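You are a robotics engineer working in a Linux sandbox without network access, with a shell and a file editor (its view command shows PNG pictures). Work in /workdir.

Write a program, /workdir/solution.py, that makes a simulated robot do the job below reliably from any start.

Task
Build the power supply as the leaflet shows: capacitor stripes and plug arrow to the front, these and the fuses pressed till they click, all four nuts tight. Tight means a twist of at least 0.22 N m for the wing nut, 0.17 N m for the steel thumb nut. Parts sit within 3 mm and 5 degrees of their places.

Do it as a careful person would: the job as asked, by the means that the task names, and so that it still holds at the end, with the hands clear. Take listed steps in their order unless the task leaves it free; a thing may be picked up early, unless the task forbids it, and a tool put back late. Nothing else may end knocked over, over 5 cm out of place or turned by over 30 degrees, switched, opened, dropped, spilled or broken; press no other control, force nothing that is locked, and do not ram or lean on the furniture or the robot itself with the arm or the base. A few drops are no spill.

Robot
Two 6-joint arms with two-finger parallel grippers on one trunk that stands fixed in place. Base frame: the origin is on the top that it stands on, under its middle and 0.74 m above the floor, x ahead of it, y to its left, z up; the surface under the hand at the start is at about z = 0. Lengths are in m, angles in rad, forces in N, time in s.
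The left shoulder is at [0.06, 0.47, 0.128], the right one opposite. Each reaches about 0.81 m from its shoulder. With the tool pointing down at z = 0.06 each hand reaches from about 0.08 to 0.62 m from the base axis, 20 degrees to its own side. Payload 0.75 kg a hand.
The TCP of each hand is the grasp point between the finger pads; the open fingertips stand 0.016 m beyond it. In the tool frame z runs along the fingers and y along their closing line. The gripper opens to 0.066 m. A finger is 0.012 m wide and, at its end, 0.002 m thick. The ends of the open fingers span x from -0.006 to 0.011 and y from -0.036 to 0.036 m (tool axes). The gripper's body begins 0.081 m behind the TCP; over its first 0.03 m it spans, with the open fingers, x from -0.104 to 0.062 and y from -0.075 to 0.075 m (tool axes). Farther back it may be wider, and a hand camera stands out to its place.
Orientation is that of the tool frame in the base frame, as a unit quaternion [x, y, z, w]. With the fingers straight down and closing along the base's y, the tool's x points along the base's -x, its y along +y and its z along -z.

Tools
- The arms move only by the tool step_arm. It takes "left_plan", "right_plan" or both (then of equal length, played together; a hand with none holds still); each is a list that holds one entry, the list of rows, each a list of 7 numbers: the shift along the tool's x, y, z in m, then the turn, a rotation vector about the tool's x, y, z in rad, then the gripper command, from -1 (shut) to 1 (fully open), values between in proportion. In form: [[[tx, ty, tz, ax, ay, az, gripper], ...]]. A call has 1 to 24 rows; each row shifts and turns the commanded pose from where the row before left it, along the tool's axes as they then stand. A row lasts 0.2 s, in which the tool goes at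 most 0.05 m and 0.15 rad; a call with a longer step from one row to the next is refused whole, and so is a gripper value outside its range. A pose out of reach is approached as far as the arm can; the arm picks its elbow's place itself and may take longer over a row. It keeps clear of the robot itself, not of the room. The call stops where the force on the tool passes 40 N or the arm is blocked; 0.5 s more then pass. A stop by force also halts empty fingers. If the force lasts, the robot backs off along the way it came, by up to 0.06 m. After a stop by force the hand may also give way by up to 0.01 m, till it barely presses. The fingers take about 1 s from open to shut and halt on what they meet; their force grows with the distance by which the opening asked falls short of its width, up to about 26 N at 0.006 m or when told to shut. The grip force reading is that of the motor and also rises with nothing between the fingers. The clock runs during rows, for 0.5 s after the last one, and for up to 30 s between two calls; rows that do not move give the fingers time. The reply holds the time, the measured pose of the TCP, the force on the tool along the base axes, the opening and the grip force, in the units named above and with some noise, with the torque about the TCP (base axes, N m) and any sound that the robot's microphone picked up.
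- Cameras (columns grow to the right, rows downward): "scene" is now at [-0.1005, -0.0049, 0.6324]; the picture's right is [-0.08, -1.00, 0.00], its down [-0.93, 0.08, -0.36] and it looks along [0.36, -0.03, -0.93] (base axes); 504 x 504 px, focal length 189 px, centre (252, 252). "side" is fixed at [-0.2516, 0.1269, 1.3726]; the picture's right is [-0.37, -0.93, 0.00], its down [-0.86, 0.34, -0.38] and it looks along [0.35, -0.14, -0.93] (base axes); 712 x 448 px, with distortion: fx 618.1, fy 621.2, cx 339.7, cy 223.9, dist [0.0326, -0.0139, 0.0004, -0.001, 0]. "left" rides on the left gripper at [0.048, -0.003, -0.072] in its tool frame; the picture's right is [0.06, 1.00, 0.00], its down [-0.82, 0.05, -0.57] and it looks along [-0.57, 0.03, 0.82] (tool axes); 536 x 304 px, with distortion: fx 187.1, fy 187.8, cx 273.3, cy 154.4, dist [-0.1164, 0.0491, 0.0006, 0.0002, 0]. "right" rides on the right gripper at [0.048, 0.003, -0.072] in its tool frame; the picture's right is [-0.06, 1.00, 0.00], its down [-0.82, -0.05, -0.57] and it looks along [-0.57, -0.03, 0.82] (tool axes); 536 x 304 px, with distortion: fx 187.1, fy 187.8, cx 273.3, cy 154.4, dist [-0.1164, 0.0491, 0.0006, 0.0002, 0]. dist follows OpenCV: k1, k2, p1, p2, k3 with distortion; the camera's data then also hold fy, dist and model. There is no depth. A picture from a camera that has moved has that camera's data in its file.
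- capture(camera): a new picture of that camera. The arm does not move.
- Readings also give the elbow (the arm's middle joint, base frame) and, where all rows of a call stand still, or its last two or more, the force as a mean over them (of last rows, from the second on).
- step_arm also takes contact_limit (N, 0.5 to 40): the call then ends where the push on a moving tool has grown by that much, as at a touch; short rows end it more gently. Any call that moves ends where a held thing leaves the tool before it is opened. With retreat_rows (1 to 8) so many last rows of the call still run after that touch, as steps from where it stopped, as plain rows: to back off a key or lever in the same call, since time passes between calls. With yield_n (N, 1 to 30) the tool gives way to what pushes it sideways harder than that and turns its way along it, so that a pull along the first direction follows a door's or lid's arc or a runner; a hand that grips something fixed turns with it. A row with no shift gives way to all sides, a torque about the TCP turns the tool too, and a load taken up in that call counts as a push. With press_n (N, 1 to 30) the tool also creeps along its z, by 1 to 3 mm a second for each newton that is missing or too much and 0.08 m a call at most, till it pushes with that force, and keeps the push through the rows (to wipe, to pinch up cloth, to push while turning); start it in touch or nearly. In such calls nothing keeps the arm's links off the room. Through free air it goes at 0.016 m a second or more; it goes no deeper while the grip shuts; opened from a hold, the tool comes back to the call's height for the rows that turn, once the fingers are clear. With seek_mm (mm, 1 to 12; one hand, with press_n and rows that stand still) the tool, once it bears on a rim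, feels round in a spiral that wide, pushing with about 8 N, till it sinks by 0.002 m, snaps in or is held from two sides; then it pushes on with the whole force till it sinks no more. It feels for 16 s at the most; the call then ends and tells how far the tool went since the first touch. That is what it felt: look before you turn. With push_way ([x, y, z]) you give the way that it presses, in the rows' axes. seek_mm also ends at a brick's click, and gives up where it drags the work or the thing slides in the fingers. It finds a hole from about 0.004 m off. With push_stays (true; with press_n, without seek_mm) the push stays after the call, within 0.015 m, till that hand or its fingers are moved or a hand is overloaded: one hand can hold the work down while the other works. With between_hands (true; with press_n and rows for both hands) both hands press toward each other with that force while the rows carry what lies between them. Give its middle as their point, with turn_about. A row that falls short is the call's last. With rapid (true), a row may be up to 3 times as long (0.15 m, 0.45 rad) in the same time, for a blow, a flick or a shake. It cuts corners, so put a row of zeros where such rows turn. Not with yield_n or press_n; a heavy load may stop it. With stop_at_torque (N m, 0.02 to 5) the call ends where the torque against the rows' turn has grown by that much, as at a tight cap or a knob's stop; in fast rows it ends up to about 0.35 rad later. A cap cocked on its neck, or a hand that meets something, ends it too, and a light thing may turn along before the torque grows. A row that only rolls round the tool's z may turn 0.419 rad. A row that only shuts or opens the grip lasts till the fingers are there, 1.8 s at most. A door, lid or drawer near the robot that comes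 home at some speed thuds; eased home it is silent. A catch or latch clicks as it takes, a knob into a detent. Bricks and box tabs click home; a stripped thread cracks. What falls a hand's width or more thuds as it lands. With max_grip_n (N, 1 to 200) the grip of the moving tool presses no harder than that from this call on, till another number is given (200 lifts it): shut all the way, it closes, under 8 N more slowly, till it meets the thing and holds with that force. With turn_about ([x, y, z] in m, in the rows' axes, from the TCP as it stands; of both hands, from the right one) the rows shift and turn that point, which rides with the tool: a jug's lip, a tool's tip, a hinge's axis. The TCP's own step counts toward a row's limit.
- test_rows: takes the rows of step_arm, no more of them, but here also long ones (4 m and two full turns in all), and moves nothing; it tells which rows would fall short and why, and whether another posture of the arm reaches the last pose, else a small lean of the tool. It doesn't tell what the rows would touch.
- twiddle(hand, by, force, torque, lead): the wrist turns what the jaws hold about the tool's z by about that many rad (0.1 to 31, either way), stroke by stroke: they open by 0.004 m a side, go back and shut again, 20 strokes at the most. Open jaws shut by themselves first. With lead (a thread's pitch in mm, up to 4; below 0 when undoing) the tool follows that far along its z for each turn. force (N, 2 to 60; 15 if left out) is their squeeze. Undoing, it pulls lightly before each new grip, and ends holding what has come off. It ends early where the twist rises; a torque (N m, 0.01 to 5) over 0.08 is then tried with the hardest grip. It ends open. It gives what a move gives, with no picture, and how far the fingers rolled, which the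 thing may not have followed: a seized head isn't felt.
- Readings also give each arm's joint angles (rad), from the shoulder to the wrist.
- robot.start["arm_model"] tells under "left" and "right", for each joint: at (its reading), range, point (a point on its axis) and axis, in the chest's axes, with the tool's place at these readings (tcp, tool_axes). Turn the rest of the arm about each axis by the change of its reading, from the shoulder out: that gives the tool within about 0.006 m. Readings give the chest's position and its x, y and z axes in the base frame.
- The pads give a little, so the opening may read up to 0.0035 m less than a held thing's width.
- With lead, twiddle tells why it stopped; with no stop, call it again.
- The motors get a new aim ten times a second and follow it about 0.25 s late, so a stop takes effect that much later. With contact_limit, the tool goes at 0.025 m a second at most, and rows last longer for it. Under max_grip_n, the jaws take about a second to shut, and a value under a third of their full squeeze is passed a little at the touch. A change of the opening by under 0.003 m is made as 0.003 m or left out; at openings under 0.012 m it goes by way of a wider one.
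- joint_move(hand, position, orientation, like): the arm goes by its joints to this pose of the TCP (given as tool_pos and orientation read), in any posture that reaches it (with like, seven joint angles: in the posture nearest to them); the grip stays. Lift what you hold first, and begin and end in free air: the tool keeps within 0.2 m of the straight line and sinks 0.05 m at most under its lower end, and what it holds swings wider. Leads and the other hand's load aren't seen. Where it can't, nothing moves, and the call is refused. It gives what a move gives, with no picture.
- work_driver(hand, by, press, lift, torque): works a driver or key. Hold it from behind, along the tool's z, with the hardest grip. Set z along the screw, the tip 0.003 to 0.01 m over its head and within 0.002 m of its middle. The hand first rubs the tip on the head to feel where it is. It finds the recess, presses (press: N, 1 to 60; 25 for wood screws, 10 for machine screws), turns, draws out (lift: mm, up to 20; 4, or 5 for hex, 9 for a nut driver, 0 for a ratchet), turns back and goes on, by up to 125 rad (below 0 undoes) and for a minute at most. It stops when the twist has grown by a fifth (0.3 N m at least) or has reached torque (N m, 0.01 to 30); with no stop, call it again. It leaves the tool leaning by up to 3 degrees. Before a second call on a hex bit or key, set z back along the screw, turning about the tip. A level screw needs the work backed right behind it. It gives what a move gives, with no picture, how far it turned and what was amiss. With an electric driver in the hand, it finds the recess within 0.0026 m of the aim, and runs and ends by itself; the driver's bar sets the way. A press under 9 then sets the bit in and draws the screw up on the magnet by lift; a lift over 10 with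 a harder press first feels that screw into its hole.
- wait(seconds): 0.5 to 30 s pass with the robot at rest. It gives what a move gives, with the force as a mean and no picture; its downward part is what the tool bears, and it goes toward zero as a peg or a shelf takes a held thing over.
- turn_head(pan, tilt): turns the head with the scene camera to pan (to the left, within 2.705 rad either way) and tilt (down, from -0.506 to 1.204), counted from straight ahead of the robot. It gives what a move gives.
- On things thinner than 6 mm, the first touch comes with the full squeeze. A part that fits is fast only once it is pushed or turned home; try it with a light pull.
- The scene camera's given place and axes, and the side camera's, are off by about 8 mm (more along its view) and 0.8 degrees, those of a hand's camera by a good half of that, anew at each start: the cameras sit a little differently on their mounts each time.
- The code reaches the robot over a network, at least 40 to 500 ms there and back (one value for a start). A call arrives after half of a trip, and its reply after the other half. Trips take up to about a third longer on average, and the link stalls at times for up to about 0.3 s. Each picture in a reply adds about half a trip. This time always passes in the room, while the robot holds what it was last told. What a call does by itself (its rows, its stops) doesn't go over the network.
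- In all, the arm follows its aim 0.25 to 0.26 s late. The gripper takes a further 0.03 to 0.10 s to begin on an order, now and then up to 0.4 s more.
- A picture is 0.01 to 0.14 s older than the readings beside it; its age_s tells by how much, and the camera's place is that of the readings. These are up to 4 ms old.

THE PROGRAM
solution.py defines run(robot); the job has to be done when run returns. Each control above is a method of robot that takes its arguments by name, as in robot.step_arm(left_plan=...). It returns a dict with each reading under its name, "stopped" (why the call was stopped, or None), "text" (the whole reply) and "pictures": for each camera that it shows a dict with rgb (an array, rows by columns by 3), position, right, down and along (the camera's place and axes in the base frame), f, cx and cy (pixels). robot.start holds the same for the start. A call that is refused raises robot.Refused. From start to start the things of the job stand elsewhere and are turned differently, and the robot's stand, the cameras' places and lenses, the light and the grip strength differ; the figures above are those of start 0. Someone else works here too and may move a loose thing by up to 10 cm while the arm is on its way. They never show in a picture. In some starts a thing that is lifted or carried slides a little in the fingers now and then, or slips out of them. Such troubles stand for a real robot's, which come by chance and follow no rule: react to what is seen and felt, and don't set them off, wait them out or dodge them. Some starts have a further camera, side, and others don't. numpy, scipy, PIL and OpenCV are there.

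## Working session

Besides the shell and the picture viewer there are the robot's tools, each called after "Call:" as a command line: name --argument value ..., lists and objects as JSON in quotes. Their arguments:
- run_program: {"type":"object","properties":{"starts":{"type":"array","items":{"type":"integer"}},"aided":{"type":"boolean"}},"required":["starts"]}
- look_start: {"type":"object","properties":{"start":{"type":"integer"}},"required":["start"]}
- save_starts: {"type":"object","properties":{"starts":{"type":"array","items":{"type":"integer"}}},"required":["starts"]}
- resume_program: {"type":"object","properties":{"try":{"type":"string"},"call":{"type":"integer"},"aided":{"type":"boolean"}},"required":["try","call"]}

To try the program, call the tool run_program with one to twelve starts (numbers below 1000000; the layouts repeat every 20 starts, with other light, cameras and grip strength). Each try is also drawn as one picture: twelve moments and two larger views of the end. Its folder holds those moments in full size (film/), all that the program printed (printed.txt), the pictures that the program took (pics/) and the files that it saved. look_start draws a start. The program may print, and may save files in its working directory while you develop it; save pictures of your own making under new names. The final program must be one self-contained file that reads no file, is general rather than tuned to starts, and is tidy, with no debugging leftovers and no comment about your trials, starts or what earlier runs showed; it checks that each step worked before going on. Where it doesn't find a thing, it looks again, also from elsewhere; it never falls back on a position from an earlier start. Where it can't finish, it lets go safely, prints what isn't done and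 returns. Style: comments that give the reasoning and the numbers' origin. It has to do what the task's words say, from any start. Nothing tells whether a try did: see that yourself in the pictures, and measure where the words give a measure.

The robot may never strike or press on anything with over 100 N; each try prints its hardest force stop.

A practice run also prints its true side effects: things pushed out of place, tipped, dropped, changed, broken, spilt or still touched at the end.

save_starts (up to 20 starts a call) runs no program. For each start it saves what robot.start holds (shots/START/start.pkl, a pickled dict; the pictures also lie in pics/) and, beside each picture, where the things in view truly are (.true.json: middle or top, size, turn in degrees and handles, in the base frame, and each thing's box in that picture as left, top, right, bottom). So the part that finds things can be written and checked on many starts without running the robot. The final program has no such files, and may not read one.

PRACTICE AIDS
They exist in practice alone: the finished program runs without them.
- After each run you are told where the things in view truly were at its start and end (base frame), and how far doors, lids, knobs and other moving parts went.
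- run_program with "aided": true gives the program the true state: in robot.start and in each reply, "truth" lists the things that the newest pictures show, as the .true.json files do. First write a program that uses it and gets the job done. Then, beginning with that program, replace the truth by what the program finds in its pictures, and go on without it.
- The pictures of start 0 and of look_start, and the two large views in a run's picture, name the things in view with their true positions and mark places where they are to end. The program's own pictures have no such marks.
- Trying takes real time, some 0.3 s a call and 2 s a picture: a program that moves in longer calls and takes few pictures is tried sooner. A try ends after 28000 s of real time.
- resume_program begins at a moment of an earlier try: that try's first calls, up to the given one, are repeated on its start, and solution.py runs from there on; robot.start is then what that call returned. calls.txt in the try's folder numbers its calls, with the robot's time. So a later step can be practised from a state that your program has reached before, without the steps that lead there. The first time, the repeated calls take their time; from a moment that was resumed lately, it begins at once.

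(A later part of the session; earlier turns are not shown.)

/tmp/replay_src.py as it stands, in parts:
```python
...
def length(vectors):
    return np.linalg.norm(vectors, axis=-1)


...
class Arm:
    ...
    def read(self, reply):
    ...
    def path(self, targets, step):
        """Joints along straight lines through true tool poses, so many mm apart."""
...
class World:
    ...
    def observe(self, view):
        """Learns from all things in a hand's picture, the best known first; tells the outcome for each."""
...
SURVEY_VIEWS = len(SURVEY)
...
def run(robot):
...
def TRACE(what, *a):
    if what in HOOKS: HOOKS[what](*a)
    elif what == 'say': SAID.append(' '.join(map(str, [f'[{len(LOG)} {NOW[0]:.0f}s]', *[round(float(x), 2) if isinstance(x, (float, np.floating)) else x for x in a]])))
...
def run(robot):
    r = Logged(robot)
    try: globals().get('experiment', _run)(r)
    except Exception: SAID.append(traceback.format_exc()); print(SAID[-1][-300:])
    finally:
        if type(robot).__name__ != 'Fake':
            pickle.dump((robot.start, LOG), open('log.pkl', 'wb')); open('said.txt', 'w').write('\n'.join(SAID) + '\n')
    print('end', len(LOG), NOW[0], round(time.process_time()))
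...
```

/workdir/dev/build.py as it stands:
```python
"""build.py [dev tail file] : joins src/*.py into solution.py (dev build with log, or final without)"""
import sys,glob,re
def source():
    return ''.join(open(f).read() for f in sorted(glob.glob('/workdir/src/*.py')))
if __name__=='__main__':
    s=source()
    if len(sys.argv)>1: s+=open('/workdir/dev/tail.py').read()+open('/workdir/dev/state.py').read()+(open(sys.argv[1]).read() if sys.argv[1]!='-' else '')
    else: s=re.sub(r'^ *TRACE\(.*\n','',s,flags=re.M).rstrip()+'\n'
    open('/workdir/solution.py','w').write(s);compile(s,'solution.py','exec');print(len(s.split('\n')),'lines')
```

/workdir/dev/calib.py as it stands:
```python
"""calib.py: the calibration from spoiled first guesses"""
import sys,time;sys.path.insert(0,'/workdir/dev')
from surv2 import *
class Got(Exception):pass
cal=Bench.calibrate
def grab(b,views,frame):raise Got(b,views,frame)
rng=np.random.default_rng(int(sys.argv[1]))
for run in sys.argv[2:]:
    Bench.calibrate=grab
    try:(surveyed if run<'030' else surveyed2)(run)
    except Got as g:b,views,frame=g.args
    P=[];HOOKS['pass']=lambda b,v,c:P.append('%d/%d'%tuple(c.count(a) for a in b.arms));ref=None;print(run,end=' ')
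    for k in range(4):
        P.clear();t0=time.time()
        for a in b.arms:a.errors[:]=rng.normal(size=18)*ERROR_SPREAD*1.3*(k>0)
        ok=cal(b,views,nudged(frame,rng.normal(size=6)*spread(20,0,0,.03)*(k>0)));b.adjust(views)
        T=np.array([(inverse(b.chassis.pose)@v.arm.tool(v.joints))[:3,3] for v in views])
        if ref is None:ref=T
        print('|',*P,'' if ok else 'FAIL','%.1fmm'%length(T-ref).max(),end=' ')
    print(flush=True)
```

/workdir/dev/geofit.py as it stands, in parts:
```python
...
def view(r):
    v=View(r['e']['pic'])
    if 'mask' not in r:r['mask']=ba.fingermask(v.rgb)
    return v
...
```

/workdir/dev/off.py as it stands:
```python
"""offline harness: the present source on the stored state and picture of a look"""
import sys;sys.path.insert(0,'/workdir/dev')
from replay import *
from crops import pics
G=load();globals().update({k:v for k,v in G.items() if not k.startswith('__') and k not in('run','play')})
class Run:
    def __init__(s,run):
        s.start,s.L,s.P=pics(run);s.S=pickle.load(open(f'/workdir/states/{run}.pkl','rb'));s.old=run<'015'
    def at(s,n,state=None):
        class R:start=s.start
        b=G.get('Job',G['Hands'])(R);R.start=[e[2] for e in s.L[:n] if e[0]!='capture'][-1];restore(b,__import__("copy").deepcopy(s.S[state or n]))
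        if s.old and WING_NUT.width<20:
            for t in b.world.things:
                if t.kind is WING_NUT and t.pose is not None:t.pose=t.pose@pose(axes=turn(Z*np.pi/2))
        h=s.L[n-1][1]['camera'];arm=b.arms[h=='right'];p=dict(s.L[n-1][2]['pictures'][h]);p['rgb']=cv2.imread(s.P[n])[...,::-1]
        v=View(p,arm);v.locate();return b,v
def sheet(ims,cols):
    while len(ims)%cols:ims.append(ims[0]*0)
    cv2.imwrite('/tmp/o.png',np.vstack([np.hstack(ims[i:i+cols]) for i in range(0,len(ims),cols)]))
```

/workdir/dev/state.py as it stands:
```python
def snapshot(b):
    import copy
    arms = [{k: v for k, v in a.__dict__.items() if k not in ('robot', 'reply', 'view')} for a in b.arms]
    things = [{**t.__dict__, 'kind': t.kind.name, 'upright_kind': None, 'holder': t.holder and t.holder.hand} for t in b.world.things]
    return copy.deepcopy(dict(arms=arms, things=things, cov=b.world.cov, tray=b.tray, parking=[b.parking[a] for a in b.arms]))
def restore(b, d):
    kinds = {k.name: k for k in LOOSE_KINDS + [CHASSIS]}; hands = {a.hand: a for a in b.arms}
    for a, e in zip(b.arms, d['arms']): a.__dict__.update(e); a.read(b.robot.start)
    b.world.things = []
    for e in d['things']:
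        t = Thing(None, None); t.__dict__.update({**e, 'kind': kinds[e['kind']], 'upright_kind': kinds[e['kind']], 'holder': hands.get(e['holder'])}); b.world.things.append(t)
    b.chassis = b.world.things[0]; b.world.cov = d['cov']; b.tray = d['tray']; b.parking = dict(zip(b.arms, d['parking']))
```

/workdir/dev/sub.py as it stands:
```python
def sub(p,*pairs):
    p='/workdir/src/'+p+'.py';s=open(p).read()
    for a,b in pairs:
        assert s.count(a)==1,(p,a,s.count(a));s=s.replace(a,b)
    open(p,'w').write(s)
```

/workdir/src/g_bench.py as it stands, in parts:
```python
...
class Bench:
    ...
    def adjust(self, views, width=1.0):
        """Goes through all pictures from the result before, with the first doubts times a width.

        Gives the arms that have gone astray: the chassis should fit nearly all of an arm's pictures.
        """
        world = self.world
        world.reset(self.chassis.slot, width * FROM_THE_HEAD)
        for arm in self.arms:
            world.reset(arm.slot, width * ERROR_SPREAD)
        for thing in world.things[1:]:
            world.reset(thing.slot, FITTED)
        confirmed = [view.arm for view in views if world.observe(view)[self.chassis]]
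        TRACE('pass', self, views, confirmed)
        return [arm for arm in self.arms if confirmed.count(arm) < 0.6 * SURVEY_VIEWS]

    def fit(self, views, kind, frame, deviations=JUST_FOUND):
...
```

View /tmp/o.png

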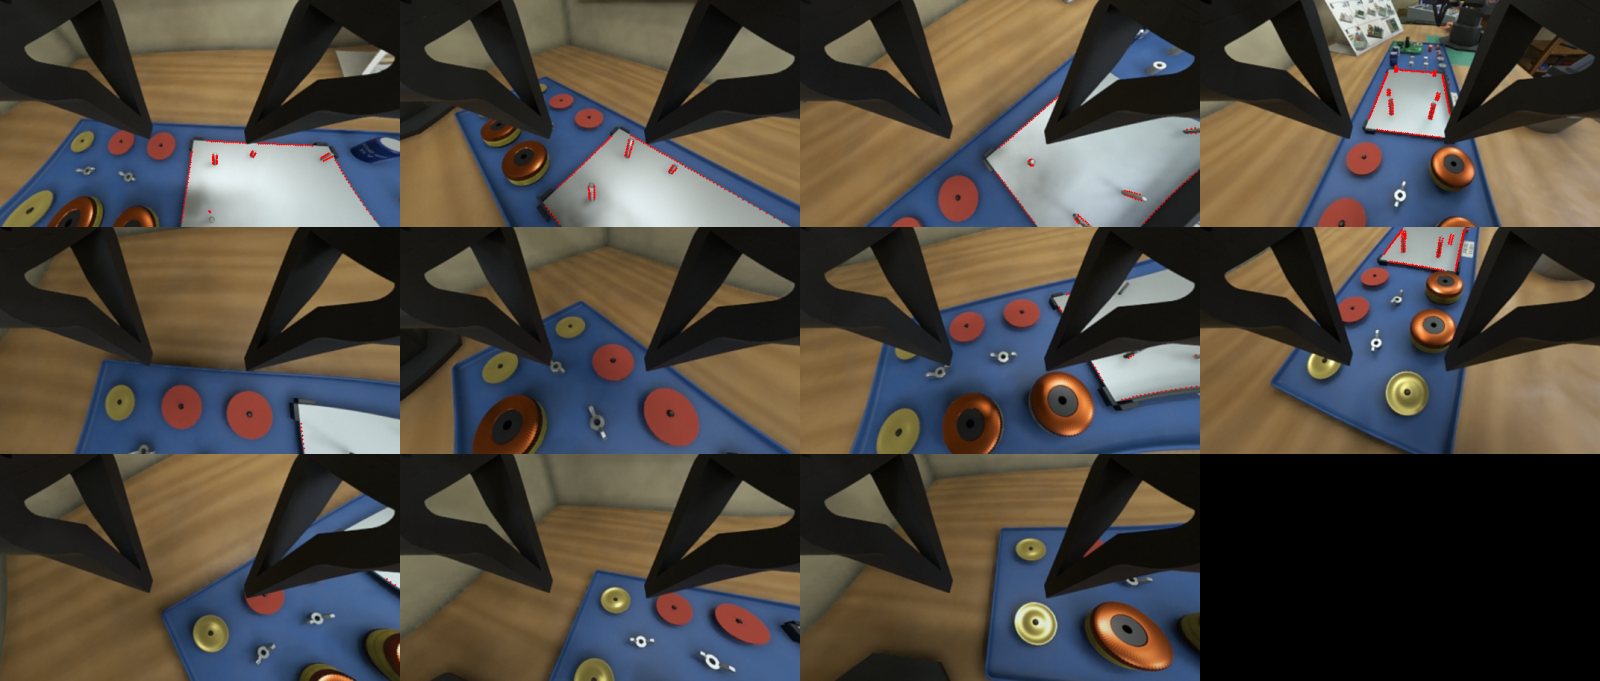

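Call:
save_starts --starts '[99,100,101,102,103,104,105,106,107,108,109,110,111,112,113,114,115,116,117,118]'

```text
shots/99: start.pkl, pics/000_scene.true.json, pics/000_right.true.json, pics/000_left.true.json, pics/000_side.true.json
shots/100: start.pkl, pics/000_scene.true.json, pics/000_right.true.json, pics/000_left.true.json, pics/000_side.true.json
shots/101: start.pkl, pics/000_scene.true.json, pics/000_right.true.json, pics/000_left.true.json, pics/000_side.true.json
shots/102: start.pkl, pics/000_scene.true.json, pics/000_right.true.json, pics/000_left.true.json, pics/000_side.true.json
shots/103: start.pkl, pics/000_scene.true.json, pics/000_right.true.json, pics/000_left.true.json, pics/000_side.true.json
shots/104: start.pkl, pics/000_scene.true.json, pics/000_right.true.json, pics/000_left.true.json, pics/000_side.true.json
shots/105: start.pkl, pics/000_scene.true.json, pics/000_right.true.json, pics/000_left.true.json, pics/000_side.true.json
shots/106: start.pkl, pics/000_scene.true.json, pics/000_right.true.json, pics/000_left.true.json, pics/000_side.true.json
shots/107: start.pkl, pics/000_scene.true.json, pics/000_right.true.json, pics/000_left.true.json, pics/000_side.true.json
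shots/108: start.pkl, pics/000_scene.true.json, pics/000_right.true.json, pics/000_left.true.json, pics/000_side.true.json
shots/109: start.pkl, pics/000_scene.true.json, pics/000_right.true.json, pics/000_left.true.json, pics/000_side.true.json
shots/110: start.pkl, pics/000_scene.true.json, pics/000_right.true.json, pics/000_left.true.json, pics/000_side.true.json
shots/111: start.pkl, pics/000_scene.true.json, pics/000_right.true.json, pics/000_left.true.json, pics/000_side.true.json
shots/112: start.pkl, pics/000_scene.true.json, pics/000_right.true.json, pics/000_left.true.json, pics/000_side.true.json
shots/113: start.pkl, pics/000_scene.true.json, pics/000_right.true.json, pics/000_left.true.json, pics/000_side.true.json
shots/114: start.pkl, pics/000_scene.true.json, pics/000_right.true.json, pics/000_left.true.json, pics/000_side.true.json
shots/115: start.pkl, pics/000_scene.true.json, pics/000_right.true.json, pics/000_left.true.json, pics/000_side.true.json
shots/116: start.pkl, pics/000_scene.true.json, pics/000_right.true.json, pics/000_left.true.json, pics/000_side.true.json
shots/117: start.pkl, pics/000_scene.true.json, pics/000_right.true.json, pics/000_left.true.json, pics/000_side.true.json
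shots/118: start.pkl, pics/000_scene.true.json, pics/000_right.true.json, pics/000_left.true.json, pics/000_side.true.json
```

Call:
save_starts --starts '[119,120,121,122,123,124,125,126,127,128,129,130,131,132,133,139,140,141,142,143]'

```text
shots/119: start.pkl, pics/000_scene.true.json, pics/000_right.true.json, pics/000_left.true.json, pics/000_side.true.json
shots/120: start.pkl, pics/000_scene.true.json, pics/000_right.true.json, pics/000_left.true.json, pics/000_side.true.json
shots/121: start.pkl, pics/000_scene.true.json, pics/000_right.true.json, pics/000_left.true.json, pics/000_side.true.json
shots/122: start.pkl, pics/000_scene.true.json, pics/000_right.true.json, pics/000_left.true.json, pics/000_side.true.json
shots/123: start.pkl, pics/000_scene.true.json, pics/000_right.true.json, pics/000_left.true.json, pics/000_side.true.json
shots/124: start.pkl, pics/000_scene.true.json, pics/000_right.true.json, pics/000_left.true.json, pics/000_side.true.json
shots/125: start.pkl, pics/000_scene.true.json, pics/000_right.true.json, pics/000_left.true.json, pics/000_side.true.json
shots/126: start.pkl, pics/000_scene.true.json, pics/000_right.true.json, pics/000_left.true.json, pics/000_side.true.json
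shots/127: start.pkl, pics/000_scene.true.json, pics/000_right.true.json, pics/000_left.true.json, pics/000_side.true.json
shots/128: start.pkl, pics/000_scene.true.json, pics/000_right.true.json, pics/000_left.true.json, pics/000_side.true.json
shots/129: start.pkl, pics/000_scene.true.json, pics/000_right.true.json, pics/000_left.true.json, pics/000_side.true.json
shots/130: start.pkl, pics/000_scene.true.json, pics/000_right.true.json, pics/000_left.true.json, pics/000_side.true.json
shots/131: start.pkl, pics/000_scene.true.json, pics/000_right.true.json, pics/000_left.true.json, pics/000_side.true.json
shots/132: start.pkl, pics/000_scene.true.json, pics/000_right.true.json, pics/000_left.true.json, pics/000_side.true.json
shots/133: start.pkl, pics/000_scene.true.json, pics/000_right.true.json, pics/000_left.true.json, pics/000_side.true.json
shots/139: start.pkl, pics/000_scene.true.json, pics/000_right.true.json, pics/000_left.true.json, pics/000_side.true.json
shots/140: start.pkl, pics/000_scene.true.json, pics/000_right.true.json, pics/000_left.true.json, pics/000_side.true.json
shots/141: start.pkl, pics/000_scene.true.json, pics/000_right.true.json, pics/000_left.true.json, pics/000_side.true.json
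shots/142: start.pkl, pics/000_scene.true.json, pics/000_right.true.json, pics/000_left.true.json, pics/000_side.true.json
shots/143: start.pkl, pics/000_scene.true.json, pics/000_right.true.json, pics/000_left.true.json, pics/000_side.true.json
```

```bash
cd /workdir && export OMP_NUM_THREADS=1 OPENBLAS_NUM_THREADS=1 && python3 - <<'E'
import sys;sys.path.insert(0,'dev')
from sub import sub
sub('g_bench',("""        confirmed = [view.arm for view in views if world.observe(view)[self.chassis]]
        TRACE('pass', self, views, confirmed)
        return [arm for arm in self.arms if confirmed.count(arm) < 0.6 * SURVEY_VIEWS]
""","""        fits = [(view.arm, world.observe(view)[self.chassis]) for view in views]
        TRACE('pass', self, views, fits)
        return [arm for arm in self.arms if fits.count((arm, True)) < 3 + 2 * fits.count((arm, False))]
"""),("the chassis should fit nearly all of an arm's pictures.","the chassis should fit in nearly all pictures that show it."))
s=open('dev/calib.py').read().replace("'%d/%d'%tuple(c.count(a) for a in b.arms)","'%d-%d/%d-%d'%tuple(c.count((a,o)) for a in b.arms for o in(True,False))").replace("print('|',*P,'' if ok else 'FAIL','%.1fmm'%length(T-ref).max(),end=' ')","print(P[-2] if k==0 else '%.1f'%length(T-ref).max(),end=('*'*(len(P)//2-1))+(' ' if ok else 'FAIL '))").replace("print(run,end=' ')","print(run[9:],end=' ')").replace("print(flush=True)","print(end='| ',flush=True)")
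open('dev/calib.py','w').write(s)
E
time timeout 570 python3 dev/calib.py 0 044_start151 029_start{87..98} 030_start{99..110} 031_start{111..122} 040_start{123..133} 040_start139 044_start{140..143}
```

```text
151 11-0/11-0 0.4 0.4 0.8 | 87 11-0/11-0 0.1* 0.2 0.6 | 88 11-0/9-0 0.1 0.3 0.3 | 89 11-0/10-1 1.5 0.3 1.3 | 90 11-0/11-0 0.5 0.7 0.1 | 91 10-0/11-0 0.2 0.6 0.4 | 92 11-0/11-0 0.5 0.1 0.1 | 93 11-0/11-0 1.0 0.3 0.3 | 94 11-0/11-0 0.2 0.2 0.1 | 95 6-0/11-0 0.4 0.7 1.9 | 96 11-0/10-0 0.6 0.3 0.5 | 97 10-0/11-0 0.3 0.3 0.1* | 98 11-0/10-0 0.4 0.2 0.2 | 99 11-0/11-0 0.5 0.3 0.4 | 100 11-0/10-0 0.1 0.1 0.4 | 101 10-0/11-0 0.4 0.5 0.2 | 102 11-0/11-0 0.2 0.2 0.3 | 103 11-0/11-0 0.2 0.2 0.2 | 104 11-0/10-0 0.4 0.1 0.3 | 105 11-0/11-0 0.3 0.6 0.2 | 106 11-0/11-0 0.5 0.4 0.4 | 107 11-0/11-0 0.4 0.2 0.3 | 108 11-0/11-0 0.1 0.3 0.4 | 109 9-0/11-0 0.5 0.4 0.5 | 110 11-0/11-0 0.4 0.8 0.8 | 111 11-0/11-0 0.1 0.4 0.5 | 112 11-0/11-0 0.3 0.1 0.1 | 113 11-0/10-0 0.2 0.4 0.4 | 114 11-0/10-0 0.4 0.2 0.3 | 115 9-0/10-0 0.1 0.7 4.8***FAIL | 116 11-0/11-0 0.4 0.3 0.4 | 117 11-0/11-0 0.3 1.2 0.6 | 118 11-0/11-0 0.7 0.2 0.3 | 119 11-0/11-0 0.1 0.5 2.0 | 120 11-0/11-0 0.2 0.1 0.1 | 121 11-0/11-0 0.2* 0.5 0.3 | 122 11-0/11-0 0.2 0.1 0.5 | 123 11-0/11-0 0.2 0.2 0.2 | 124 11-0/11-0 0.2 0.4 0.2 | 125 11-0/11-0 0.2 0.2* 0.8 | 126 11-0/11-0 0.8 0.2 0.4 | 127 11-0/11-0 0.2* 0.6 0.1 | 128 11-0/9-0 0.4 0.9 0.2 | 129 11-0/11-0 0.3 0.3 0.4 | 130 10-0/11-0 0.5 0.7 0.2 | 131 11-0/11-0 0.1 0.2 0.1 | 132 11-0/11-0 0.5 0.4 0.3 | 133 11-0/11-0 0.6 0.3 0.1 | 139 9-0/11-0 0.2 0.4 1.0 | 140 11-0/11-0 1.2 0.3 1.0 | 141 11-0/11-0 0.3 0.6 0.2 | 142 9-0/11-0 0.1 0.2 0.3 | 143 11-0/11-0 0.4 0.1 0.1 | 
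real	5m53.510s
user	5m51.625s
sys	0m0.455s
```

```bash
cd /workdir && ls && ls src keep && git status 2>/dev/null | head -3; diff -r src keep/src_044
```

```text
dev
keep
pics
runs
shots
solution.py
src
start0
states
keep:
solution_023.py
solution_030.py
solution_031.py
solution_040.py
solution_044.py
src_015
src_017
src_018
src_019
src_020
src_021
src_023
src_024
src_029
src_030
src_031
src_038
src_040
src_044
src_anyattitude

src:
a_base.py
b_shape.py
c_kinds.py
d_view.py
e_arm.py
f_world.py
g_bench.py
h_hands.py
i_job.py
z_run.py
diff -r src/g_bench.py keep/src_044/g_bench.py
15d14
< FROM_THE_HEAD = spread(15, 0, 0, 0.04)  # its camera is off by 8 mm and 0.8 degrees, at a distance of 0.7 m
73,84c72,80
<         for higher in (0, 25):
<             views = []
<             for arm in (right, left):
<                 for out, back, height, yaw, lean in SURVEY:
<                     point = carry(frame, (back * extent[:, 0].max(), out * ends[arm], 0))
<                     yaw = heading(frame) - np.sign(ends[arm]) * yaw
<                     views += self.view_from(arm, point, height + higher, yaw, lean)
<             if self.calibrate(views, frame):
<                 break
<         else:
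<             raise Failed("the hands' cameras did not make out the chassis")
<         for kinds in (LOOSE_KINDS[:6], LOOSE_KINDS[6:]):  # the big parts refine the errors for the small ones
---
>         views = []
>         for arm in (right, left):
>             for out, back, height, yaw, lean in SURVEY:
>                 point = carry(frame, (back * extent[:, 0].max(), out * ends[arm], 0))
>                 views += self.view_from(arm, point, height, heading(frame) - np.sign(ends[arm]) * yaw, lean)
>         self.chassis.pose = frame
>         # The errors are too large for one linear step, so the pictures are gone through again and
>         # again, each time from the result before: by the chassis alone, with the big parts, with all.
>         for kinds in ([], [], LOOSE_KINDS[:6], LOOSE_KINDS[6:]):
88c84,92
<             self.adjust(views)
---
>             world.reset(self.chassis.slot, spread(12, 0, 0, 0.04))
>             for arm in self.arms:
>                 world.reset(arm.slot, ERROR_SPREAD)
>             for thing in world.things[1:]:
>                 world.reset(thing.slot, FITTED)
>             confirmed = [view.arm for view in views if world.observe(view)[self.chassis]]
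>             TRACE('pass', self, views, confirmed)
>             if min(confirmed.count(arm) for arm in self.arms) < 3:
>                 raise Failed("the hands' cameras did not make out the chassis")
90,122d93
< 
<     def calibrate(self, views, frame):
<         """Learns the arms' errors from the chassis, which is about at this pose. Tells whether that worked.
< 
<         The errors are too large for one linear step, so a first pass with wide doubts is followed by
<         another. An arm that has gone astray begins again, with other widths and so with other guesses.
<         """
<         astray = self.arms
<         for width in (1.5, 2.0, 1.0, 2.5):
<             if len(astray) == len(self.arms):
<                 self.chassis.pose = frame
<             self.adjust(views, width)
<             astray = self.adjust(views)
<             if not astray:
<                 return True
<             for arm in astray:
<                 arm.errors[:] = 0
<         return False
< 
<     def adjust(self, views, width=1.0):
<         """Goes through all pictures from the result before, with the first doubts times a width.
< 
<         Gives the arms that have gone astray: the chassis should fit in nearly all pictures that show it.
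<         """
<         world = self.world
<         world.reset(self.chassis.slot, width * FROM_THE_HEAD)
<         for arm in self.arms:
<             world.reset(arm.slot, width * ERROR_SPREAD)
<         for thing in world.things[1:]:
<             world.reset(thing.slot, FITTED)
<         fits = [(view.arm, world.observe(view)[self.chassis]) for view in views]
<         TRACE('pass', self, views, fits)
<         return [arm for arm in self.arms if fits.count((arm, True)) < 3 + 2 * fits.count((arm, False))]
```

```bash
cd /workdir && export OMP_NUM_THREADS=1 OPENBLAS_NUM_THREADS=1 && nproc && ls runs | tail -30 && cat dev/surv.py
```

```text
1
037_start119
038_start119
039_start119
040_start123
040_start124
040_start125
040_start126
040_start127
040_start128
040_start129
040_start130
040_start131
040_start132
040_start133
040_start139
041_start126
042_start126
043_start88
044_start140
044_start141
044_start142
044_start143
044_start144
044_start145
044_start146
044_start147
044_start148
044_start149
044_start150
044_start151
"""surv.py RUN...: the present survey on a try's first pictures, against the true layout"""
import sys,os,time;sys.path.insert(0,'/workdir/dev')
from off import *
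TRUE={'board':[(307,-330,15,0)],'transformer':[(203,153,5),(203,240,5)],'pad':[(327,153,14),(327,235,14)],'clamp disc':[(210,323,14),(320,323,14)],'plug':[(215,-323,5,-15)],'thumb nut':[(185,-173,5),(185,-227,5)],'capacitor':[(337,-173,5,35),(337,-228,5,-25)],'wing nut':[(268,195,5,77),(268,277,5,-78)],'spacer':[(x,y,5) for x in(235,280) for y in(-175,-223)],'fuse':[(183,-287,16,90),(183,-360,16,90)]}
def surveyed(run):
    if run<"015":del SURVEY[10:]
    s,L,P=pics(run);caps=sorted(P)
    class R:
        start=s
        def capture(camera):
            n=[c for c in caps if L[c-1][1]['camera']==camera][0];caps.remove(n);o=L[n-1][2];o['pictures'][camera]['rgb']=cv2.imread(P[n])[...,::-1]
            b.arms[camera=='right'].read([e[2] for e in L[:n] if e[0]!='capture'][-1]);return o
    Arm.follow=lambda *a,**k:True
    b=Bench(R);b.survey();return b
if __name__=='__main__':
  for run in sys.argv[1:]:
    if os.environ.get('K'):HOOKS['candidate']=lambda k,score,share,f:k.name in os.environ['K'] and (share>.3 or score>.7) and print('  ',k.name,round(score,2),round(share,2),f[:3,3].round(),np.degrees(heading(f)).round())
    t0=time.time();b=surveyed(run);W=pose((266,-15,14))@inverse(b.chassis.pose);print(run,round(time.time()-t0),'s',end=' ')
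    for t in b.world.things[1:]:
        if t.pose is None:print(t.kind.name,'MISSING',end='; ');continue
        F=W@t.pose;q=min(TRUE[t.kind.name],key=lambda q:length(F[:3,3]-q[:3]));a=wrapped(np.degrees(heading(F))-q[3],np.degrees(t.kind.period)) if len(q)>3 else 0
        if length(F[:3,3]-q[:3])>1.6 or abs(a)>3:print(t.kind.name,F[:3,3]-q[:3],round(a),end='; ')
    print()
```

```bash
cd /workdir && export OMP_NUM_THREADS=1 OPENBLAS_NUM_THREADS=1 && ls runs | grep 029 ; python3 dev/surv.py 029_start{87..98} 2>&1 | tail -20
```

```text
029_start87
029_start88
029_start89
029_start90
029_start91
029_start92
029_start93
029_start94
029_start95
029_start96
029_start97
029_start98
029_start87 18 s 
029_start88 17 s 
029_start89 18 s 
029_start90 17 s capacitor MISSING; 
029_start91 17 s 
029_start92 18 s 
029_start93 18 s 
029_start94 17 s 
029_start95 19 s 
029_start96 20 s 
029_start97 19 s 
029_start98 17 s 
```

```bash
cd /workdir && python3 dev/build.py && awk 'length>120' solution.py | wc -l; grep -n -i -E "TRACE|pickle|trial|debug|open\(" solution.py; wc solution.py; python3 -c "import solution"; cp solution.py keep/solution_045.py; cp -r src keep/src_045; python3 -m pyflakes solution.py 2>/dev/null | head
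```

```text
2005 lines
0
  2004  13099 101758 solution.py
```

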